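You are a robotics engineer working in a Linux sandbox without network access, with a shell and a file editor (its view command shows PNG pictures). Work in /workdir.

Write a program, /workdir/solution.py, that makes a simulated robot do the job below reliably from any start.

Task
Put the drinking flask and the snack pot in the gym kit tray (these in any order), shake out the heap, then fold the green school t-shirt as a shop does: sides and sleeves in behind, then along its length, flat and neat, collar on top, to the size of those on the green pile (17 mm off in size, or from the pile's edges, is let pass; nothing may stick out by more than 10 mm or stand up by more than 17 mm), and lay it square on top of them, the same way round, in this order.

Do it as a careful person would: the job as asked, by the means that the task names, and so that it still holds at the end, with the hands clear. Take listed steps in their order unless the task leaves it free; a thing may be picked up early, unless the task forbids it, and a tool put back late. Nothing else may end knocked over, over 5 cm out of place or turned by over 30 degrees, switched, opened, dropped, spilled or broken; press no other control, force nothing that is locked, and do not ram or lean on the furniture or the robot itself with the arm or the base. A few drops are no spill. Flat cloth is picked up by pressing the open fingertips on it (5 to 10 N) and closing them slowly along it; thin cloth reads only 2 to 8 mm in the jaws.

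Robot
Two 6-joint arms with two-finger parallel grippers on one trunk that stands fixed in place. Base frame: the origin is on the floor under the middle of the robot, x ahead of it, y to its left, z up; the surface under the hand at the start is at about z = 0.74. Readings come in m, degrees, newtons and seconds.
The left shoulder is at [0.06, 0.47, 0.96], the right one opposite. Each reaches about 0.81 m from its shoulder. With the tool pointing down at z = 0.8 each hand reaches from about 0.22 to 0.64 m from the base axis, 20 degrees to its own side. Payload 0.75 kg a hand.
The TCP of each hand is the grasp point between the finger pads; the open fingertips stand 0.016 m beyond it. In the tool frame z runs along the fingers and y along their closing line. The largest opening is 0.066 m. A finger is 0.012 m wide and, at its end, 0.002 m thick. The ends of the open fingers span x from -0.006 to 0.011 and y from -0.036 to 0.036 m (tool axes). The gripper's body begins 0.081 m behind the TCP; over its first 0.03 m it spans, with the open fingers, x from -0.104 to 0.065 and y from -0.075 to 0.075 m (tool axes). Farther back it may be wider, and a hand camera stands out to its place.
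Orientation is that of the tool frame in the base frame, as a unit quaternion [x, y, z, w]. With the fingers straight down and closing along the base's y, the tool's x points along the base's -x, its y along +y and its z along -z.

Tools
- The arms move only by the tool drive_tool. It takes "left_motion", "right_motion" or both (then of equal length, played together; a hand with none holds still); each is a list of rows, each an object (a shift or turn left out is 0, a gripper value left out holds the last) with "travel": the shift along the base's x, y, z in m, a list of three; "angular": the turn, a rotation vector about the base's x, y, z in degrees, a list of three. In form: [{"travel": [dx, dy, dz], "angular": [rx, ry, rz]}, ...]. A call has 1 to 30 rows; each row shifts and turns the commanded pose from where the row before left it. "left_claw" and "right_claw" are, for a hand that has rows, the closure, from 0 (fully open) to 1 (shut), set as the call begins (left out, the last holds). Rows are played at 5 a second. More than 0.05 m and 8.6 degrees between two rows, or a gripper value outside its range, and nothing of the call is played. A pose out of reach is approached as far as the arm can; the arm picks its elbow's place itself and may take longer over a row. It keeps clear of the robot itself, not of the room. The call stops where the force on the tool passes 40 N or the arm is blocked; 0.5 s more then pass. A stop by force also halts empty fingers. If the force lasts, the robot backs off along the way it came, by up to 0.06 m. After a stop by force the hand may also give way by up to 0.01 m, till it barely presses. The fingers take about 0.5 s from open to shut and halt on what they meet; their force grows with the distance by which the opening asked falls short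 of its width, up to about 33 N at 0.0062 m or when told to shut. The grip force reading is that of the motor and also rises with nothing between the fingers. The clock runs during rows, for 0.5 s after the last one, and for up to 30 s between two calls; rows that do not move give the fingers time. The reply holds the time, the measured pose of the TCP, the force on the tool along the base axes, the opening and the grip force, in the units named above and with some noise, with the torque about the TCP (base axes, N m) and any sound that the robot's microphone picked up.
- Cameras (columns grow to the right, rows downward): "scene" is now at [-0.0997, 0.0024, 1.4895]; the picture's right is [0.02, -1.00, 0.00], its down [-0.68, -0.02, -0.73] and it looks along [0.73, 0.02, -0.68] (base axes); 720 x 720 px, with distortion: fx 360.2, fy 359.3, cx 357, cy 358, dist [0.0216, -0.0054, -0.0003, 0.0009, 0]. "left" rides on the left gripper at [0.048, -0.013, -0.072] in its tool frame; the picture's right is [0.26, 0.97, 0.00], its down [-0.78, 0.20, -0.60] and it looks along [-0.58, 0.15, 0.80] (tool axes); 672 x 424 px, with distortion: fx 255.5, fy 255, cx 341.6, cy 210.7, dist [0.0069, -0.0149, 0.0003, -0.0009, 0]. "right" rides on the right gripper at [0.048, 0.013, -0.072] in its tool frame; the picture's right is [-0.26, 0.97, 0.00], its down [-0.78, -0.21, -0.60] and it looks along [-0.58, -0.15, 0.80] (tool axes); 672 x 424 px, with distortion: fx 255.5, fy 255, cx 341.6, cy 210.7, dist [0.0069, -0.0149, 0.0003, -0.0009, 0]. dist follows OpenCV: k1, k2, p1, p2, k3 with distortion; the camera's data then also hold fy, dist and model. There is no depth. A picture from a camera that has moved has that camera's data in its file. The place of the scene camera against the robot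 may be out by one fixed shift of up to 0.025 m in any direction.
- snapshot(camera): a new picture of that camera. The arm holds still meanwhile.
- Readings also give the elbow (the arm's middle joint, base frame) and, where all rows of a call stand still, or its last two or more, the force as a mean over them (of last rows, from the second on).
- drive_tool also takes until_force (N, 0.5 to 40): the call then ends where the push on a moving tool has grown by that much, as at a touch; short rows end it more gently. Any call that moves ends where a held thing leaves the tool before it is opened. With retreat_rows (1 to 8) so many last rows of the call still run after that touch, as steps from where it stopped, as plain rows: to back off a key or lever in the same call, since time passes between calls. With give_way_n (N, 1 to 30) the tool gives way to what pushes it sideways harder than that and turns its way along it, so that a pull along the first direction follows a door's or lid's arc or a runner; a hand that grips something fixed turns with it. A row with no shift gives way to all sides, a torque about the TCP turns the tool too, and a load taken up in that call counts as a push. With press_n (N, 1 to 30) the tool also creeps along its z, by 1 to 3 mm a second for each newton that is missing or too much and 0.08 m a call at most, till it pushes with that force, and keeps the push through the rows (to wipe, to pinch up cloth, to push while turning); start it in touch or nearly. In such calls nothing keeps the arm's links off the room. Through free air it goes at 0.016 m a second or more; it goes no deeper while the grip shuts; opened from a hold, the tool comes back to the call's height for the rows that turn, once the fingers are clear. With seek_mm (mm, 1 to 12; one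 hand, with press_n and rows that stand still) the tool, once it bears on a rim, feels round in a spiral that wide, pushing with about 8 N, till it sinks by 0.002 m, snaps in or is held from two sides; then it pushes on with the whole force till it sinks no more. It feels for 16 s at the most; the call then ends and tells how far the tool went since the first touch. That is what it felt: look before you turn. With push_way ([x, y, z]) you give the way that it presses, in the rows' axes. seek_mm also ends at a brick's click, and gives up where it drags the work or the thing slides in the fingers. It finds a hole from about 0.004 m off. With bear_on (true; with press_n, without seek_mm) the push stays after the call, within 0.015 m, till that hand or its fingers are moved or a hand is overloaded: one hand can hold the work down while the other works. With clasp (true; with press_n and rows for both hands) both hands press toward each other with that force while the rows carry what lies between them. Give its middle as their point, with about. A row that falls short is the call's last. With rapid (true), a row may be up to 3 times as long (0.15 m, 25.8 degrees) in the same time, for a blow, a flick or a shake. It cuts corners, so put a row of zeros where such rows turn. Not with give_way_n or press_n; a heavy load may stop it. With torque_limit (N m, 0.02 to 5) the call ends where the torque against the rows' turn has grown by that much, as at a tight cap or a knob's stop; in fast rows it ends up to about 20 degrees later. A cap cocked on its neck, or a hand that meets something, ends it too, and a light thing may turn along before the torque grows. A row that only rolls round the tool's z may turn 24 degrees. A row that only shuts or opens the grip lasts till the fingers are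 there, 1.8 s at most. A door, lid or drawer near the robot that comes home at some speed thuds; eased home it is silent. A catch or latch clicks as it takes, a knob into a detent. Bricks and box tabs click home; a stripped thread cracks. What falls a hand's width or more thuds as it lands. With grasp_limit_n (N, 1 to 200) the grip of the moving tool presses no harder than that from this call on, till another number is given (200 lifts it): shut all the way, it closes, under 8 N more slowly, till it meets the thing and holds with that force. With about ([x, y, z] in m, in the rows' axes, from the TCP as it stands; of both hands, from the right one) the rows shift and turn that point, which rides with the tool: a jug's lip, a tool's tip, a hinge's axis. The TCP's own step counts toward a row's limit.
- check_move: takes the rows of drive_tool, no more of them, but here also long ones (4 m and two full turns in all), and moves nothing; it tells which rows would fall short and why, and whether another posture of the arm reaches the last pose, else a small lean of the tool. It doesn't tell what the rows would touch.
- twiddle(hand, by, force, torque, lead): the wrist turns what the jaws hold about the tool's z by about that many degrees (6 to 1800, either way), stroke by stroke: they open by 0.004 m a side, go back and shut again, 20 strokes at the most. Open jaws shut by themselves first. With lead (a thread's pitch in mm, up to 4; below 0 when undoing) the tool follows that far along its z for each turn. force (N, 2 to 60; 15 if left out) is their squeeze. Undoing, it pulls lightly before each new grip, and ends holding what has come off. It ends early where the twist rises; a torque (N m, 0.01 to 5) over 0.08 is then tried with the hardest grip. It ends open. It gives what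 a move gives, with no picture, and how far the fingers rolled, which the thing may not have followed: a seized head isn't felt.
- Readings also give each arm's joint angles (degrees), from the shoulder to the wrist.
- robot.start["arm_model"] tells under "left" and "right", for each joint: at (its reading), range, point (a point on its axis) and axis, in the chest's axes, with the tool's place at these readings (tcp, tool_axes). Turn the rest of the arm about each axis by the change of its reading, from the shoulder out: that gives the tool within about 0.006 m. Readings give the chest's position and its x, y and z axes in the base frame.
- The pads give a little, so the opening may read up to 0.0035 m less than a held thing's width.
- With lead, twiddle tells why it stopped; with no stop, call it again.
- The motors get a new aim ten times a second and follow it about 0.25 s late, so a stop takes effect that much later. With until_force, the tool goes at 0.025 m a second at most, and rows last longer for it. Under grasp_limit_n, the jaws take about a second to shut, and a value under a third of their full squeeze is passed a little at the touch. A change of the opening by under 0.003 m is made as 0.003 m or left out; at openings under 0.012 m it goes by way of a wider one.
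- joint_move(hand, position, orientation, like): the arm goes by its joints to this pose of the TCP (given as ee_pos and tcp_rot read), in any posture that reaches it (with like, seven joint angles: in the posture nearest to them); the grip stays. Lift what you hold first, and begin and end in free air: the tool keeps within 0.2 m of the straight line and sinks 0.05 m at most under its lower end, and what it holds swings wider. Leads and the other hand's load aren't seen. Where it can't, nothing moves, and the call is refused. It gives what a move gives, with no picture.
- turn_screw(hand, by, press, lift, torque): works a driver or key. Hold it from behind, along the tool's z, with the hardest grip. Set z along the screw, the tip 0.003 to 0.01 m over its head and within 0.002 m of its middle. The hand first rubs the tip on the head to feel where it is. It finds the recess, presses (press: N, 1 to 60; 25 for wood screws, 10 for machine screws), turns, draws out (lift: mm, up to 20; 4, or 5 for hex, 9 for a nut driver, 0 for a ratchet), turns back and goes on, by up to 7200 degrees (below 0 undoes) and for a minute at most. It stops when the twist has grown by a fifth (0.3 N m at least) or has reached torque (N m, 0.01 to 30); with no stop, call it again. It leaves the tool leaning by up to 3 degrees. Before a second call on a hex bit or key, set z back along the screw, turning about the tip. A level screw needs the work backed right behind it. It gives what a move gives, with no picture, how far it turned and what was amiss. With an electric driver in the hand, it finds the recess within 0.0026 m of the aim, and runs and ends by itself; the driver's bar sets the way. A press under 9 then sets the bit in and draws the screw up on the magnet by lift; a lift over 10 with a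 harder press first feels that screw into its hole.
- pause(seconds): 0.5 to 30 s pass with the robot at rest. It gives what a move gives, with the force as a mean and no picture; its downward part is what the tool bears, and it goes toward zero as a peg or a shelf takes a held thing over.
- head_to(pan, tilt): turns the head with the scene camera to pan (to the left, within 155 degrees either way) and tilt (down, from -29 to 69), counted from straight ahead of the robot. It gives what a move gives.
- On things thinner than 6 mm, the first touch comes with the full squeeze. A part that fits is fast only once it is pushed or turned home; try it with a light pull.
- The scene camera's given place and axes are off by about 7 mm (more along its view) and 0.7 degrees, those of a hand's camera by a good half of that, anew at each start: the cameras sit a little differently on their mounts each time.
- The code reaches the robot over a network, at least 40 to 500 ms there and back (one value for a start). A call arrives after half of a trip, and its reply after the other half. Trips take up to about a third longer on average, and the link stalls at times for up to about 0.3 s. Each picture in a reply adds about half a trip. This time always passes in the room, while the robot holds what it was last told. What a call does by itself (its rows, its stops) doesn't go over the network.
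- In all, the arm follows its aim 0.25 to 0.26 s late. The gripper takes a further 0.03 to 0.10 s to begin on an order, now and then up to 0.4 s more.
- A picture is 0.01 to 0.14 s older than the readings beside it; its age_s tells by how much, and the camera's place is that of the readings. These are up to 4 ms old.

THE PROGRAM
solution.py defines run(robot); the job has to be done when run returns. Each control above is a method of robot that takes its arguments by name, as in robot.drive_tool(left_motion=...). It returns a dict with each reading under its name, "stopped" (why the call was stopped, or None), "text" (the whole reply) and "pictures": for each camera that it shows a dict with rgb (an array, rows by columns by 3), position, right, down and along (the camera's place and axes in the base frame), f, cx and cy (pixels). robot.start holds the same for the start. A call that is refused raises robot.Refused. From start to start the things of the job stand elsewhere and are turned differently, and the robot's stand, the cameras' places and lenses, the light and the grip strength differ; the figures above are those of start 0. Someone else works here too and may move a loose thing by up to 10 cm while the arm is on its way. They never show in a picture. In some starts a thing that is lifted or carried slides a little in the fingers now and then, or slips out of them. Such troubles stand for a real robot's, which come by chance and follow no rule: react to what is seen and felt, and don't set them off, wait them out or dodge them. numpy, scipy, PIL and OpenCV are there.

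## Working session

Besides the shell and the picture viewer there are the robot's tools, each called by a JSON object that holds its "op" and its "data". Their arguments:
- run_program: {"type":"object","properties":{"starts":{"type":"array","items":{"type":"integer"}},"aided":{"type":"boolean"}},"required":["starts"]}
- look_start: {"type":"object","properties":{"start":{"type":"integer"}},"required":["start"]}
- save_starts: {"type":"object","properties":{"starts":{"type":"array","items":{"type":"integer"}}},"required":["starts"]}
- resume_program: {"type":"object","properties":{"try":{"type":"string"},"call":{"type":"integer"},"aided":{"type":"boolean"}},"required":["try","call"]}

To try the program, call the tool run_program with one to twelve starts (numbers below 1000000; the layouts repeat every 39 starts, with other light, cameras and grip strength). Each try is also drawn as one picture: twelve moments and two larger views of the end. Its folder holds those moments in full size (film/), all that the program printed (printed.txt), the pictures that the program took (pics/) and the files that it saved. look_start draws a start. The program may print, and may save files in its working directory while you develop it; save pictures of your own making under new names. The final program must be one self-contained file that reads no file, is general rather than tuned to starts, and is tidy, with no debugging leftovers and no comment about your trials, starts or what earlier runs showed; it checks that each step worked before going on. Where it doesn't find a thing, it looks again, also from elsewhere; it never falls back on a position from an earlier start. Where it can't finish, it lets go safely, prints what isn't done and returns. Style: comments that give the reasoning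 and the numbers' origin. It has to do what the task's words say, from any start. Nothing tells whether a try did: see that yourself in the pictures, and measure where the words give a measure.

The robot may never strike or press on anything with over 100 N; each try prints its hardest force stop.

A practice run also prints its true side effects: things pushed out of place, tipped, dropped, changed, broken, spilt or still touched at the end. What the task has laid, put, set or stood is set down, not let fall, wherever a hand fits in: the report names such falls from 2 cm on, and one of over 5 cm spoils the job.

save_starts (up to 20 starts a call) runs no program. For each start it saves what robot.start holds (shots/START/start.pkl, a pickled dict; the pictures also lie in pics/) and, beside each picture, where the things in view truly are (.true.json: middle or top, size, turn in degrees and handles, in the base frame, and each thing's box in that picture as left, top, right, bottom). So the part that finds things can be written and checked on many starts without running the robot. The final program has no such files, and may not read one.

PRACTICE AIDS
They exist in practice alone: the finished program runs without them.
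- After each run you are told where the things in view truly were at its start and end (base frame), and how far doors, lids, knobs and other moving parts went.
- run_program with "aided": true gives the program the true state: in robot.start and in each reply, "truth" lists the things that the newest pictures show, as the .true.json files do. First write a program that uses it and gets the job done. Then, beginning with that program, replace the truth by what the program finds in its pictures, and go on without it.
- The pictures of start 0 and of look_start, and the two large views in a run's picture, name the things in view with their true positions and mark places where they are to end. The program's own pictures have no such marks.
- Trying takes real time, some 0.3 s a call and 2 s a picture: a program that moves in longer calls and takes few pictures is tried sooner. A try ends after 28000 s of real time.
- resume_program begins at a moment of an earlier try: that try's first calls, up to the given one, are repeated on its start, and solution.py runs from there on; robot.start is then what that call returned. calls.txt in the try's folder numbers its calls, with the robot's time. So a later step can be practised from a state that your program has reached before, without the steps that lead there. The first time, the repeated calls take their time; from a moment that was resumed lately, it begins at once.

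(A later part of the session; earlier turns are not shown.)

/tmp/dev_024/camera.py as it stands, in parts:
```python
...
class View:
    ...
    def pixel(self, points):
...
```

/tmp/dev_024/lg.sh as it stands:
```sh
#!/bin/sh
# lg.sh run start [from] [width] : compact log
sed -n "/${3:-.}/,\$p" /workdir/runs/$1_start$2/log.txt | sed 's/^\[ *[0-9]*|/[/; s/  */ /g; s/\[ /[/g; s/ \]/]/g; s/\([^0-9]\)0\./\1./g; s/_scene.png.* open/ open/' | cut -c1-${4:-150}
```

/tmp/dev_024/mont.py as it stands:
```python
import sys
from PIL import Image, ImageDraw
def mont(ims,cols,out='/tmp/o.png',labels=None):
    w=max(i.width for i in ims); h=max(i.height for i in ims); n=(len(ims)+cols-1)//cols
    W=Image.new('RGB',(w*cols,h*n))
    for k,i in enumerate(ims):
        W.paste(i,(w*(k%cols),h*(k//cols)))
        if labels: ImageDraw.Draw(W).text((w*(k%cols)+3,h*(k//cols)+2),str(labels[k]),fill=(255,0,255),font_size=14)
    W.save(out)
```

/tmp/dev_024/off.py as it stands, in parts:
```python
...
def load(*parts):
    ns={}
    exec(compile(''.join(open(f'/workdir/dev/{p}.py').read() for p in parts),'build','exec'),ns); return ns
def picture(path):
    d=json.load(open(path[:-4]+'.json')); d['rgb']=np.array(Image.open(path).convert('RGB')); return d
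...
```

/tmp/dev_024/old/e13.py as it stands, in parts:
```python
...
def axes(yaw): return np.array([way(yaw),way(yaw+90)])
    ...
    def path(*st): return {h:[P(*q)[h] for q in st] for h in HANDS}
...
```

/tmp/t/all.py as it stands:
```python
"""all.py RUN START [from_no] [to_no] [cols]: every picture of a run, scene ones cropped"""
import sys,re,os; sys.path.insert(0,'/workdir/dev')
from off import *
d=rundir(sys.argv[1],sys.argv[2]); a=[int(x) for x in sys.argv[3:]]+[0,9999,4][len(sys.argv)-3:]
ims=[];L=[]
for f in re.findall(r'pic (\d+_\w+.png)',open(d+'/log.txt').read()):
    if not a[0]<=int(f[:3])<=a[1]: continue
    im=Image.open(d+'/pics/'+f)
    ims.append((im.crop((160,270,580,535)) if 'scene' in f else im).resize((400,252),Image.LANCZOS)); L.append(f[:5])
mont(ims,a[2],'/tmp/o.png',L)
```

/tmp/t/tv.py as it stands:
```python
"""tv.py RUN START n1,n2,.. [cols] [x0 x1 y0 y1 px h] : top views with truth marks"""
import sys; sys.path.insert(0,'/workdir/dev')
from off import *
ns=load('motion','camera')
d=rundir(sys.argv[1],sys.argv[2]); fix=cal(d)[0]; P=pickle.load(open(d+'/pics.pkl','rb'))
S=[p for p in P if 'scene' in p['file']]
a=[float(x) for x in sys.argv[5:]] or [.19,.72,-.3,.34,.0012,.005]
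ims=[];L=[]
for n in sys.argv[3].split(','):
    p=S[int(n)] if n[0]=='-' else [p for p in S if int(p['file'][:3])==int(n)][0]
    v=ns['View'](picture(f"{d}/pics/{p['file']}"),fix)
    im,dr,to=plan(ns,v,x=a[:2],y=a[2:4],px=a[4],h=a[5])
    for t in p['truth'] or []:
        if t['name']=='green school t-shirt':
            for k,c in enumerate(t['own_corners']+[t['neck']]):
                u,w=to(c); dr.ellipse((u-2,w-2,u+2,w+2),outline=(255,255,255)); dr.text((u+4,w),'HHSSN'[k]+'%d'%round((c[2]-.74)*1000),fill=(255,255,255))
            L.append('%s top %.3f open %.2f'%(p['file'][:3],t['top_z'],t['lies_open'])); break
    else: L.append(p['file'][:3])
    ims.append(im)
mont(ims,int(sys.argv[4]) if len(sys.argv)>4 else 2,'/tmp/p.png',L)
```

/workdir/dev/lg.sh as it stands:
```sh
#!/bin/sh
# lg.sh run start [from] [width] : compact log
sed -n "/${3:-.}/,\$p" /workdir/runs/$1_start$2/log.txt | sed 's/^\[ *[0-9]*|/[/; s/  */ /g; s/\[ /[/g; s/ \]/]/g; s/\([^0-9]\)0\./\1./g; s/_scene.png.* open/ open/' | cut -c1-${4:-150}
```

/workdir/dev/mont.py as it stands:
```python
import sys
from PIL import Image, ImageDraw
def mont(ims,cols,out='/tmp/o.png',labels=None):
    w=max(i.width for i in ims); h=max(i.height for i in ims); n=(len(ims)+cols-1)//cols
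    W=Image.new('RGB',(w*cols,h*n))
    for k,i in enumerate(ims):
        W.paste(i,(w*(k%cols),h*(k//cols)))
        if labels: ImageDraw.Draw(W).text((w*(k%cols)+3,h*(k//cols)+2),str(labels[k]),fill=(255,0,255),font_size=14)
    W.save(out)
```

```bash
cd /workdir; dev/lg.sh 027 46 'locate pile' 190 | grep -v '^\[[0-9.]*\] \(pinch\|hang\)' | grep -v '^ pic' | head -90; python3 /tmp/t/all.py 027 46 45 999 5
```

```text
 locate pile [.37 -.286 -.993] q=.61 err [-8. 10.]
ONE [.355 .173]
[57.2] press L [.369 .179 .741] e=[3 0 2] l=2 F=[-2 2 17] w=40.5
[59.0] grip L [.371 .179 .741] e=[5 0 5] l=2 F=[-5 6 14] w=3.7
[69.1] draw_out L [.314 .39 .765] e=[4 0 0] l=4 F=[3 -1 4] w=3.1
strip [[.503, -.01]] [.442]
[70.5] grip L [.313 .39 .764] e=[3 0 0] l=3 F=[3 0 1] w=30.3
ONE [.503 -.01]
[76.5] press L [.499 .002 .744] e=[-1 3 -12] l=16 F=[-8 8 8] w=40.1
[78.3] grip L [.499 . .744] e=[0 1 6] l=16 F=[-2 3 9] w=4.1
[88.3] draw_out L [.31 .393 .774] e=[0 3 9] l=4 F=[3 -1 3] w=3.1
strip [[.277, -.023], [.472, .013]] [.417 .413]
[89.7] grip L [.308 .392 .77] e=[-2 2 6] l=3 F=[-1 1 4] w=30.3
ONE [.277 -.023]
[95.9] press L [.282 -.006 .741] e=[-3 4 -4] l=2 F=[-5 10 12] w=40.5
[97.7] grip L [.283 -.01 .741] e=[-1 1 6] l=1 F=[1 -2 10] w=3.7
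[107.7] draw_out L [.309 .391 .769] e=[-1 1 4] l=4 F=[2 -2 4] w=3.7
strip [[.293, .012], [.411, .038], [.302, .425]] [.379 .367 .035]
[109.1] grip L [.308 .392 .767] e=[-2 2 3] l=3 F=[-2 0 2] w=29.6
ONE [.293 .012]
[115.7] press L [.3 .028 .743] e=[0 5 -3] l=1 F=[-5 8 12] w=39.4
[117.4] grip L [.302 .026 .743] e=[2 2 6] l=1 F=[0 2 10] w=4.1
[127.5] draw_out L [.308 .391 .769] e=[-2 1 4] l=3 F=[2 -2 5] w=3.7
strip [[.412, .027]] [.379]
[128.9] grip L [.306 .392 .767] e=[-4 2 3] l=3 F=[-4 1 3] w=29.6
TROUBLE the heap does not come apart
[130.7] park L [.324 .401 .955] e=[-6 1 -5] l=1 F=[1 0 -5] w=65.6 R [.331 -.421 .964] e=[1 -1 4] l=0 F=[0 0 0] w=66.0
 locate pile [.37 -.286 -.719] q=.62 err [-8. 10.]
ONE [.304 .402]
[136.9] press L [.294 .389 .745] e=[-5 2 2] l=1 F=[-3 0 15] w=40.1
[138.7] grip L [.295 .39 .744] e=[-4 3 5] l=1 F=[0 0 6] w=4.8
[149.6] draw_out L [.308 .39 .772] e=[-2 0 7] l=3 F=[2 -1 4] w=3.7
strip [[.344, .038], [.441, .064], [.271, .09]] [.353 .352 .302]
[151.1] grip L [.306 .391 .769] e=[-4 1 5] l=3 F=[-1 0 4] w=29.6
ONE [.344 .038]
[157.2] press L [.345 .054 .743] e=[-5 4 -1] l=2 F=[-7 9 11] w=40.1
[159.0] grip L [.346 .052 .743] e=[-4 2 6] l=2 F=[-4 5 11] w=4.8
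[169.0] draw_out L [.31 .39 .773] e=[0 0 8] l=4 F=[2 -1 4] w=4.1
strip [[.36, -.026]] [.419]
[170.4] grip L [.309 .391 .77] e=[-1 1 6] l=3 F=[2 -1 4] w=30.3
ONE [.36 -.026]
[176.1] press L [.359 -.011 .742] e=[-3 6 -9] l=2 F=[-8 12 11] w=40.1
[177.9] grip L [.36 -.013 .742] e=[-2 3 6] l=2 F=[-10 15 9] w=3.1
[188.2] draw_out L [.309 .388 .771] e=[-1 -2 6] l=3 F=[1 -2 5] w=2.7
strip [[.322, -.068]] [.456]
[194.5] press R [.324 -.052 .741] e=[0 -2 -5] l=1 F=[-1 -4 13] w=40.1
[196.2] grip R [.322 -.05 .741] e=[-1 1 6] l=1 F=[-3 -3 12] w=3.7
[204.7] spread L [.599 .288 .749] e=[-6 3 -3] l=6 F=[-15 5 3] w=2.7 R [.601 -.142 .746] e=[-4 -2 -6] l=16 F=[-16 -8 6] w=3.4
found .0027 [.683 .236 224.295] [[.023, -.095], [.323, .213]]
clear 3
NEXT right shoulder [.313 .064]
[206.2] grip R [.602 -.144 .745] e=[-3 -4 -5] l=16 F=[-10 -7 4] w=30.3
[211.9] press R [.327 .076 .741] e=[-2 0 -9] l=7 F=[-6 -12 10] w=40.1
[213.7] grip R [.333 .076 .741] e=[3 -1 6] l=7 F=[3 4 10] w=3.7
print cells 0
[221.8] spread L [.34 .249 .755] e=[0 1 3] l=3 F=[2 0 3] w=2.4 R [.276 -.095 .748] e=[-4 -5 -4] l=1 F=[4 5 0] w=3.4
[222.9] grip L [.34 .25 .755] e=[0 1 4] l=3 F=[0 0 3] w=16.3 R [.276 -.095 .748] e=[-4 -5 -3] l=1 F=[-2 -3 -1] w=16.7
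[225.7] wipe_off L [.326 .366 .891] e=[-4 6 1] l=16 F=[8 -3 1] w=16.3 R [.327 -.321 .889] e=[-3 -1 -1] l=17 F=[8 4 0] w=16.7
FLAT False -1 [.46, .258, -99.906] astray .0 crease [.148 .143 .135 .127 .128 .135 .136] print 1187
[232.1] press L [.557 .23 .743] e=[-5 5 -3] l=2 F=[-13 5 10] w=40.1 R [.494 -.133 .742] e=[-3 0 -8] l=1 F=[-11 -8 11] w=40.1
[233.9] grip L [.56 .229 .742] e=[-2 4 5] l=2 F=[3 -1 9] w=3.7 R [.497 -.132 .742] e=[0 1 6] l=1 F=[-5 -4 9] w=4.8
[241.3] spread L [.338 .277 .754] e=[-2 4 2] l=1 F=[2 0 4] w=3.7 R [.282 -.09 .755] e=[2 0 3] l=2 F=[1 1 4] w=4.4
[242.5] grip L [.337 .278 .753] e=[-3 4 2] l=1 F=[2 -1 3] w=15.6 R [.281 -.091 .753] e=[1 -1 2] l=1 F=[3 2 2] w=16.3
[245.5] wipe_off L [.327 .364 .89] e=[-3 4 0] l=16 F=[8 -4 0] w=15.6 R [.328 -.319 .891] e=[-2 1 1] l=17 F=[7 4 -1] w=16.3
FLAT True -1 [.417, .272, -99.433] astray .09 crease [.098 .096 .094 .093 .09 .092 .093] print 0
SIDE2 [-.013 .155]
SIDE2 [.312 .247]
[252.3] press L [.559 .251 .742] e=[-5 6 -3] l=2 F=[-11 5 12] w=40.1 R [.596 -.067 .749] e=[-2 -1 0] l=29 F=[-11 -8 10] w=39.4
[254.1] grip L [.56 .249 .742] e=[-5 4 6] l=2 F=[-12 6 10] w=2.7 R [.595 -.064 .749] e=[-2 1 6] l=29 F=[-14 -8 9] w=3.1
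[257.7] second_side L [.471 .27 .746] e=[-6 7 -6] l=3 F=[12 -5 -2] w=2.4 R [.342 -.024 .756] e=[0 -2 4] l=29 F=[3 2 6] w=3.4
[259.0] grip L [.47 .27 .745] e=[-7 7 -6] l=3 F=[8 -4 -1] w=15.3 R [.339 -.025 .753] e=[-3 -3 2] l=28 F=[-1 -2 5] w=16.3
[262.2] wipe_off L [.331 .403 .96] e=[1 3 0] l=2 F=[8 -1 0] w=15.6 R [.326 -.416 .954] e=[-4 4 -6] l=1 F=[2 0 -6] w=16.3
STRIP [.428 .285 -100.376] .433 [.182 .178 .177 .174 .169 .169 .167]
[265.2] turn_strip L [.409 .198 .781] e=[-2 3 1] l=10 F=[2 -1 4] w=.0 R [.362 -.052 .783] e=[-4 -1 3] l=10 F=[1 1 4] w=.0
[266.4] turn_strip L [.409 .198 .755] e=[-4 5 2] l=10 F=[0 0 4] w=.0 R [.362 -.053 .75] e=[-9 -3 -1] l=10 F=[-4 -4 4] w=.0
[267.7] press L [.409 .198 .749] e=[-5 5 -4] l=10 F=[1 -1 3] w=.0 R [.363 -.051 .746] e=[-7 -1 -5] l=10 F=[-6 -8 9] w=.0
[272.1] turn_strip L [.574 .01 .742] e=[-3 10 -5] l=29 F=[-13 12 8] w=.0 R [.328 -.004 .746] e=[1 -4 3] l=11 F=[0 -4 6] w=.0
[275.4] turn_strip L [.393 .223 .88] e=[-7 3 -10] l=14 F=[10 -7 -2] w=.0 R [.397 -.222 .884] e=[-3 -2 -6] l=14 F=[9 6 -2] w=.0
STRIP [.23 -.021 6.313] .441 [.163 .165 .167 .172 .175 .176 .175]
TROUBLE the cloth is out of reach
Traceback (most recent call last):
 File "solution.py", line 1336, in run
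 try: f(robot)
 ~^^^^^^^
 File "solution.py", line 1363, in run
 stow(b); fold_shirt(b,2); print('done')
 ~~~~~~~~~~^^^^^
 File "solution.py", line 1283, in fold_shirt
 fold_length(bench)
 ~~~~~~~~~~~^^^^^^^
```

View /tmp/o.png

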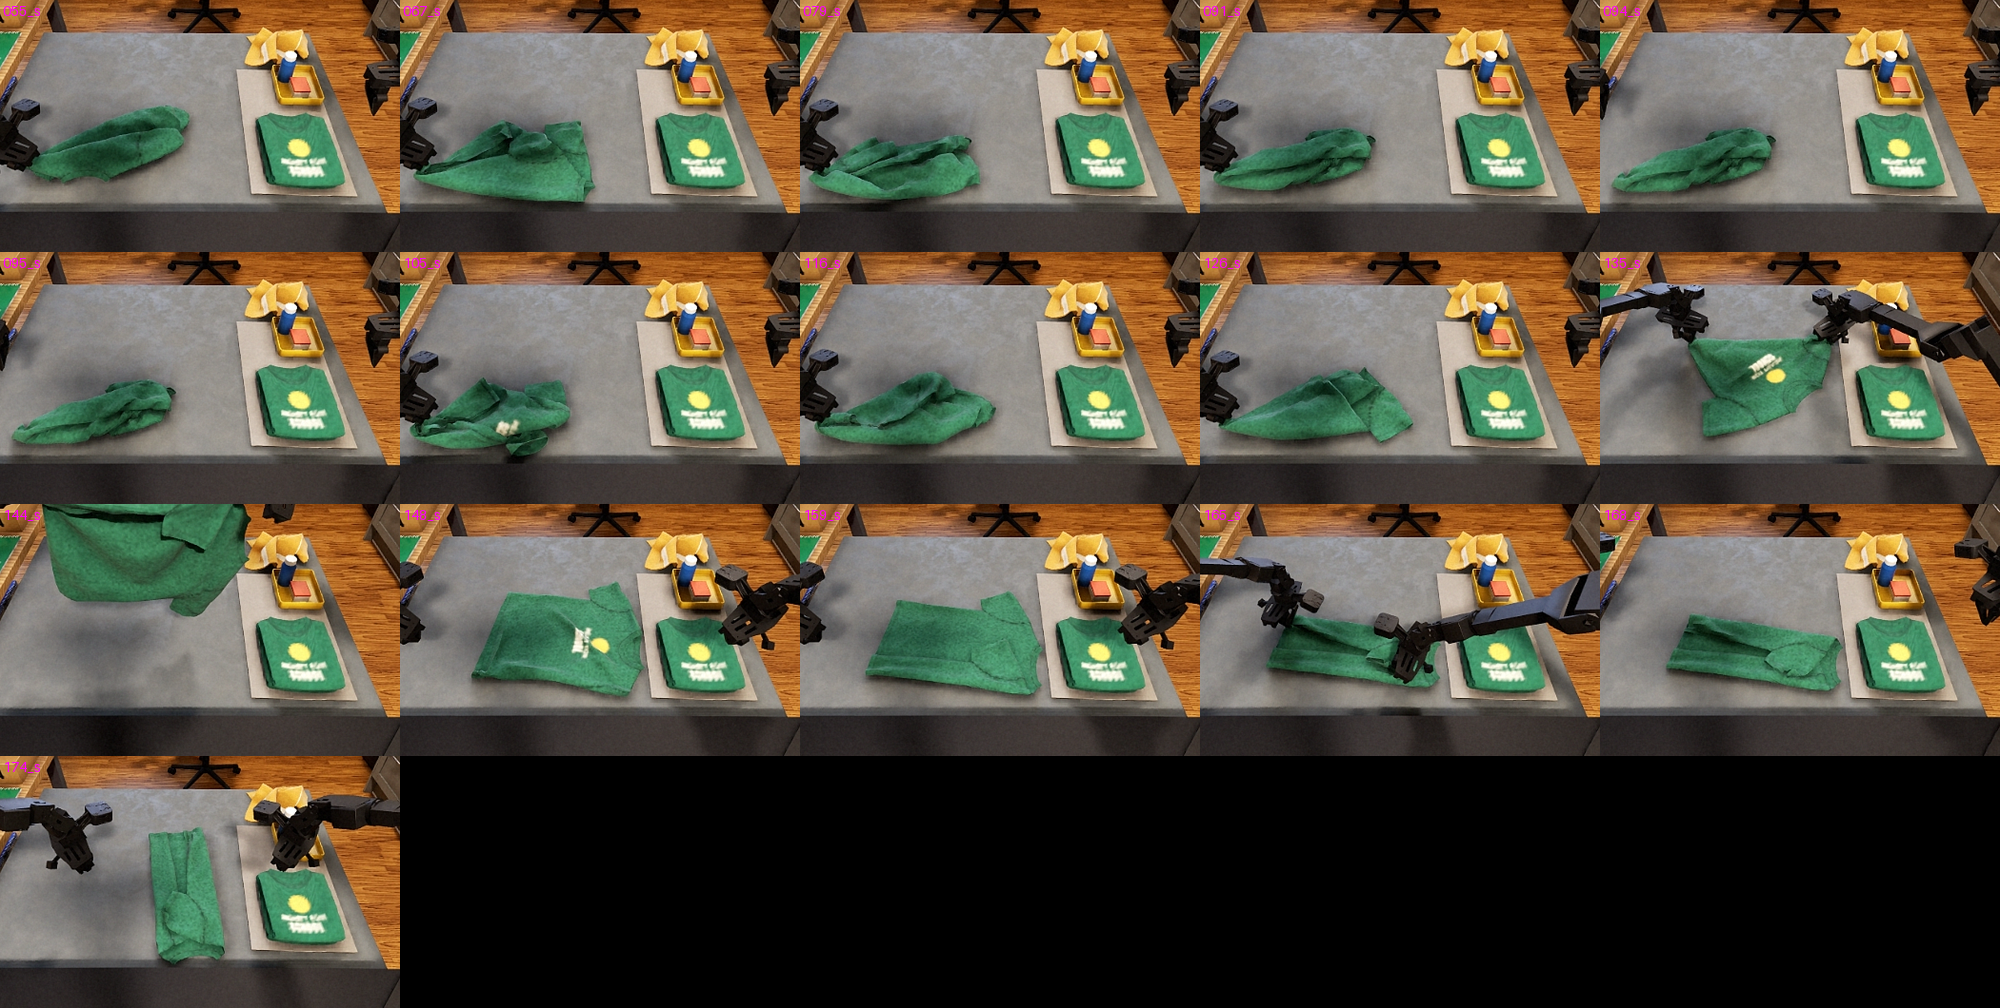

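```bash
cd /workdir; dev/lg.sh 027 44 . 150 | grep -a 'locate\|ONE\|strip\|TROUBLE\|MISS\|find\|draw_out'; grep -a -o 'pic [0-9]*_scene' runs/027_start44/log.txt | tail -12 | tr '\n' ' '; python3 /tmp/t/tv.py 027 46 55,67,79,91,105,116,126 4 .19 .62 -.15 .45 .0015 .005; cp /tmp/p.png /tmp/p1.png; python3 /tmp/t/tv.py 027 44 -11,-10,-9,-8,-7,-4,-3,-2,-1 4 .19 .62 -.15 .45 .0015 .005; python3 -c "
from PIL import Image
a=Image.open('/tmp/p1.png');b=Image.open('/tmp/p.png');o=Image.new('RGB',(a.width,a.height+b.height));o.paste(a);o.paste(b,(0,a.height));o.save('/tmp/p.png')"
```

```text
 locate tray [.603 -.352 .29] q=.70 err [-5. -.]
 locate pot [.469 -.387 3.905] q=.04 err [-93. -162.]
 locate pot [.797 -.347 13.635] q=.00 err [235. -122.]
[13.8] find L [.331 .4 .969] e=[1 0 9] l=1 F=[0 0 4] w=65.9 R [.496 -.281 .904] e=[-4 -1 -6] l=10 F=[-8 -3 0] w=65.9
 locate pot [.671 -.301 27.098] q=.01 err [109. -76.]
 locate pot [.574 -.229 -1.517] q=.87 err [12. -4.]
 locate tray [.737 -.355 -2.776] q=.28 err [129. -3.]
 locate tray [.619 -.358 -1.235] q=.66 err [11. -6.]
 locate flask [.651 -.225 3.057] q=.34 err [1. -.]
 locate pot [.47 -.373 2.867] q=.05 err [-92. -148.]
 locate pot [.574 -.224 -1.485] q=1.00 err [12. 1.]
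 locate tray [.604 -.352 1.992] q=.64 err [-4. .]
 locate tray [.618 -.356 -1.697] q=.71 err [10. -4.]
 locate tray [.604 -.352 1.992] q=.64 err [-4. .]
 locate pot [.471 -.374 .452] q=.04 err [-91. -149.]
 locate pot [.574 -.224 -1.487] q=1.00 err [12. 1.]
 locate tray [.603 -.351 2.118] q=.55 err [-5. 1.]
 locate tray [.617 -.356 -1.601] q=.68 err [9. -4.]
 locate tray [.603 -.351 2.118] q=.55 err [-5. 1.]
 locate tray [.607 -.352 .262] q=.57 err [-1. -.]
 locate flask [.65 -.226 -8.982] q=.22 err [. -1.]
 locate tray [.604 -.353 .599] q=.72 err [-3. -1.]
 locate tray [.606 -.353 .656] q=.76 err [-1. -1.]
 locate tray [.604 -.353 -.005] q=.70 err [-3. -1.]
 locate pot [.468 -.384 -.223] q=.06 err [-121. -22.]
 locate pot [.607 -.379 -.766] q=.92 err [18. -17.]
 locate tray [.604 -.353 -.005] q=.70 err [-3. -1.]
 locate tray [.622 -.37 -1.13] q=.70 err [15. -18.]
 locate flask [.65 -.333 1.302] q=.25 err [10. -7.]
 locate pile [.365 -.298 -.449] q=.45 err [-5. 7.]
ONE [.404 .254]
[78.6] draw_out L [.309 .391 .764] e=[-1 1 -1] l=4 F=[2 0 4] w=3.2
strip [[.343, -.008], [.477, .029], [.397, .005]] [.4 .399 .396]
ONE [.343 -.008]
[98.4] draw_out L [.31 .385 .771] e=[0 -5 6] l=4 F=[1 0 4] w=3.2
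strip [[.537, .061], [.339, .04]] [.395 .346]
ONE [.537 .061]
[118.0] draw_out L [.31 .387 .772] e=[0 -3 7] l=4 F=[2 0 4] w=4.0
strip [[.479, .066], [.387, .047], [.296, .304]] [.363 .349 .083]
ONE [.479 .066]
[137.3] draw_out L [.314 .391 .767] e=[4 1 2] l=4 F=[1 -1 5] w=2.5
strip [[.428, .028], [.268, .127]] [.38 .268]
TROUBLE the heap does not come apart
 locate pile [.365 -.298 -.469] q=.45 err [-5. 7.]
ONE [.298 .401]
[160.1] draw_out L [.311 .386 .768] e=[1 -4 3] l=4 F=[1 -1 4] w=6.8
strip [[.479, .078], [.274, .138]] [.351 .25]
ONE [.479 .078]
[179.4] draw_out L [.313 .388 .772] e=[3 -2 7] l=4 F=[2 -2 5] w=4.7
strip [[.481, .084], [.319, .072]] [.348 .317]
ONE [.481 .084]
[198.8] draw_out L [.314 .395 .772] e=[4 5 7] l=4 F=[1 -2 4] w=4.0
strip [[.383, .02], [.33, .06]] [.381 .336]
ONE [.383 .02]
[218.1] draw_out L [.31 .392 .769] e=[0 2 4] l=4 F=[2 -1 4] w=3.6
strip [[.44, .005], [.336, -.009], [.306, .07]] [.408 .402 .322]
TROUBLE the heap does not come apart
pic 053_scene pic 054_scene pic 065_scene pic 077_scene pic 089_scene pic 100_scene pic 103_scene pic 104_scene pic 114_scene pic 125_scene pic 135_scene pic 145_scene 
```

View /tmp/p.png

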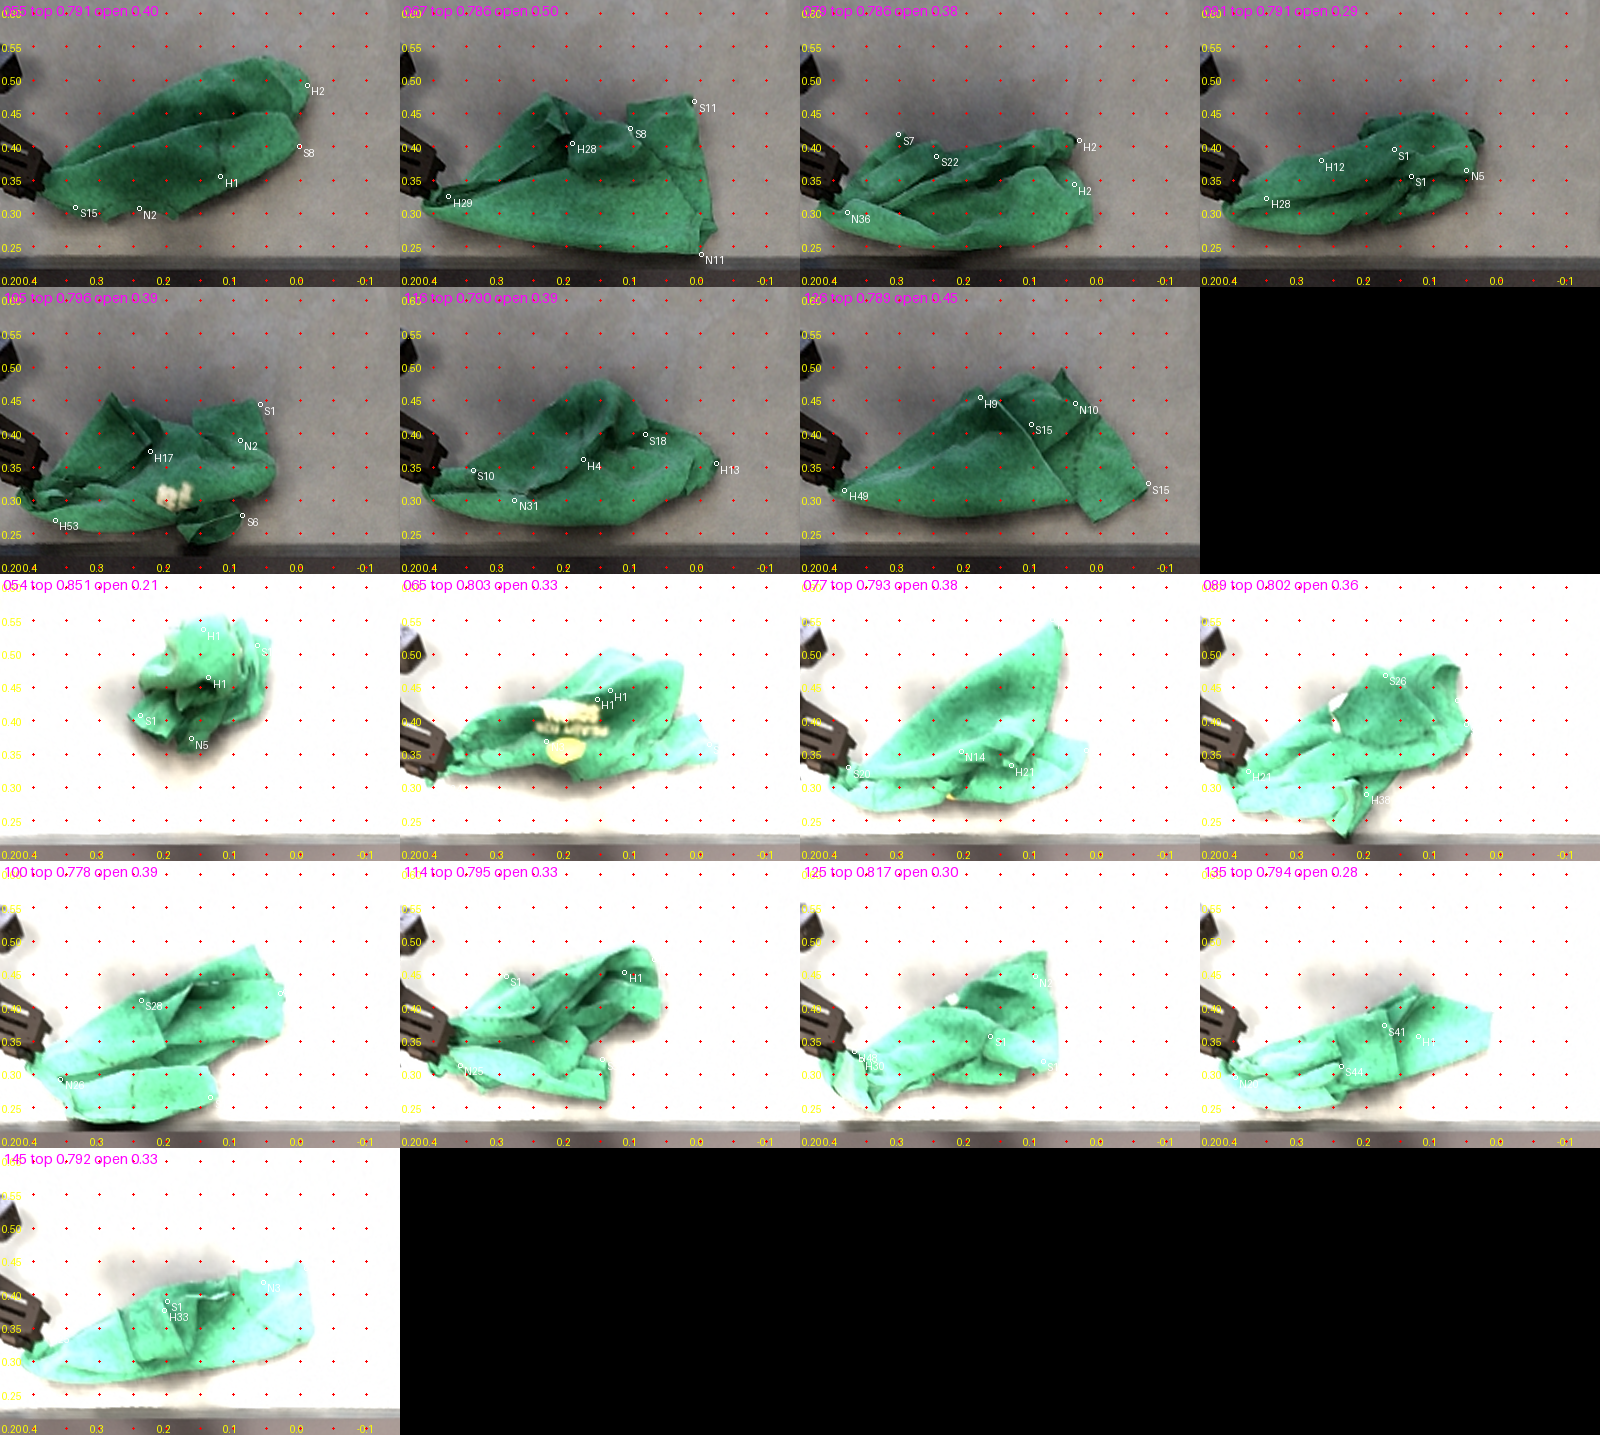

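```bash
cd /workdir; python3 /tmp/t/tv.py 027 46 135,148,159,165,168,174 3 .19 .72 -.2 .36 .001 .005; dev/lg.sh 027 46 'FLAT True' 200 | grep -a 'pinch\|pic'
```

```text
[249.1] pinch L [.554 .257 .773] e=[-5 6 3] l=2 F=[3 -1 4] w=39.4 R [.59 -.074 .768] e=[-4 -4 -2] l=28 F=[3 1 4] w=40.5
[250.2] pinch L [.556 .252 .743] e=[-8 7 -2] l=3 F=[-13 6 4] w=39.8 R [.595 -.068 .749] e=[-3 -3 0] l=29 F=[-16 -9 7] w=40.5
 pic 165 open .48 top .774
 pic 168 open .5 top .771
 pic 174 open .49 top .771
 got = pinch(bench, {hand: (spots[hand], pinch_turn(hand, spots[hand], grips[hand][2])) for hand in grips},
 File "solution.py", line 837, in pinch_turn
```

View /tmp/p.png

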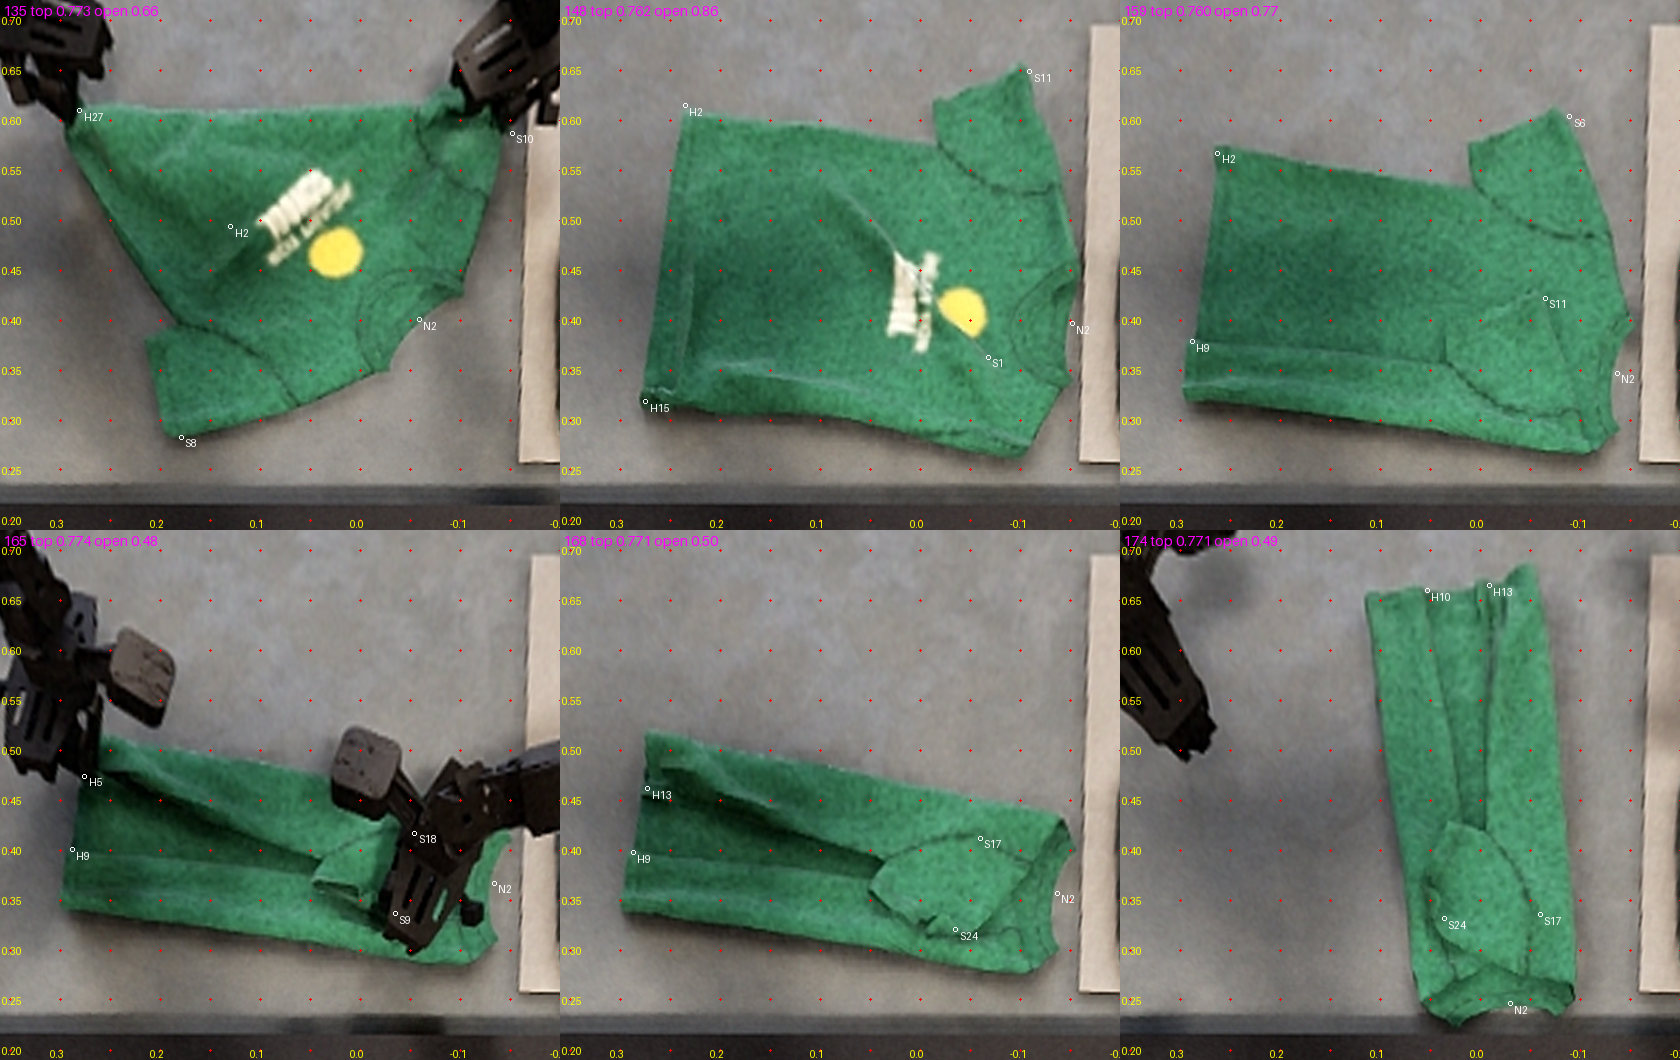

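```bash
cd /workdir; ls runs/027_start46 runs/027_start46/film; python3 -c "
from PIL import Image
import glob
f=sorted(glob.glob('/workdir/runs/027_start46/film/*.png')); im=Image.open(f[-1]); print(im.size)
im=Image.open('/workdir/runs/027_start46/film.png'); print(im.size); w,h=im.size; im.crop((0,int(h*0.55),w,h)).save('/tmp/o.png')"
```

```text
runs/027_start46:
cal.pkl
calls.txt
film
film.png
log.txt
pics
pics.pkl
pile.pkl
printed.txt
solution.py
states.pkl

runs/027_start46/film:
00_0s.png
01_13s.png
02_40s.png
03_52s.png
04_81s.png
05_101s.png
06_128s.png
07_150s.png
08_188s.png
09_218s.png
10_262s.png
11_276s.png
(640, 400)
(1280, 1000)
```

View /tmp/o.png

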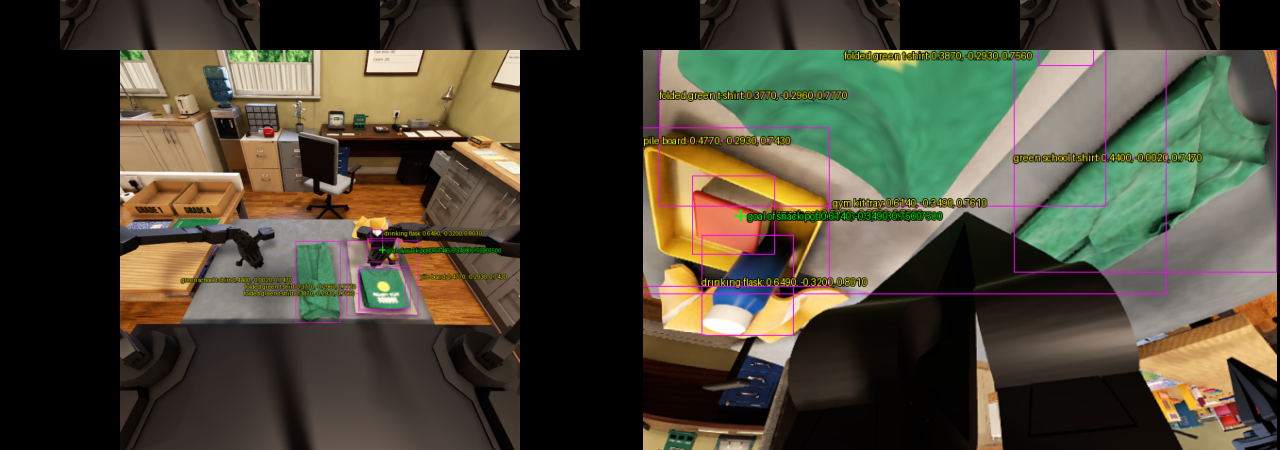

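```bash
cd /workdir; python3 - <<'E'
import sys; sys.path.insert(0,'/workdir/dev')
from off import *
ns=load('motion','camera')
R=[]
for f in glob.glob('runs/*/pics/*_left.json')+glob.glob('runs/*/pics/*_right.json')+glob.glob('shots/*/pics/*_left.json')+glob.glob('shots/*/pics/*_right.json'):
    d=json.load(open(f)); d['rgb']=None; v=ns['View'](d)
    P=np.array([[0.16,y,0.74] for y in np.arange(-0.4,0.45,0.05)]); px=v.pixel(P); z=(P-v.place)@v.axes[:,2]
    ok=(z>0.05)&(px[:,0]>0)&(px[:,0]<672)&(px[:,1]>0)&(px[:,1]<424)
    R.append((ok.sum(),f,np.round(v.place,2)))
R.sort(key=lambda r:-r[0]); 
ims=[]
for r in R[:4]:
    print(r); p=picture(r[1][:-5]+'.png'); v=ns['View'](p); im=Image.fromarray(p['rgb']); dr=ImageDraw.Draw(im)
    for x,c in ((0.21,'red'),(0.237,'yellow'),(0.18,'cyan')):
        for y in np.arange(-0.45,0.53,0.03):
            u,w=v.pixel([x,y,0.74]); dr.ellipse((u-1,w-1,u+1,w+1),fill=c)
    ims.append(im)
mont(ims,2,'/tmp/o.png')
E
```

```text
(np.int64(13), 'runs/020_start43/pics/164_left.json', array([0.39, 0.39, 0.94]))
(np.int64(13), 'runs/017_start43/pics/148_right.json', array([ 0.25, -0.37,  0.89]))
(np.int64(10), 'runs/023_start43/pics/166_left.json', array([0.41, 0.24, 0.96]))
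(np.int64(10), 'runs/023_start43/pics/163_left.json', array([0.41, 0.24, 0.96]))
```

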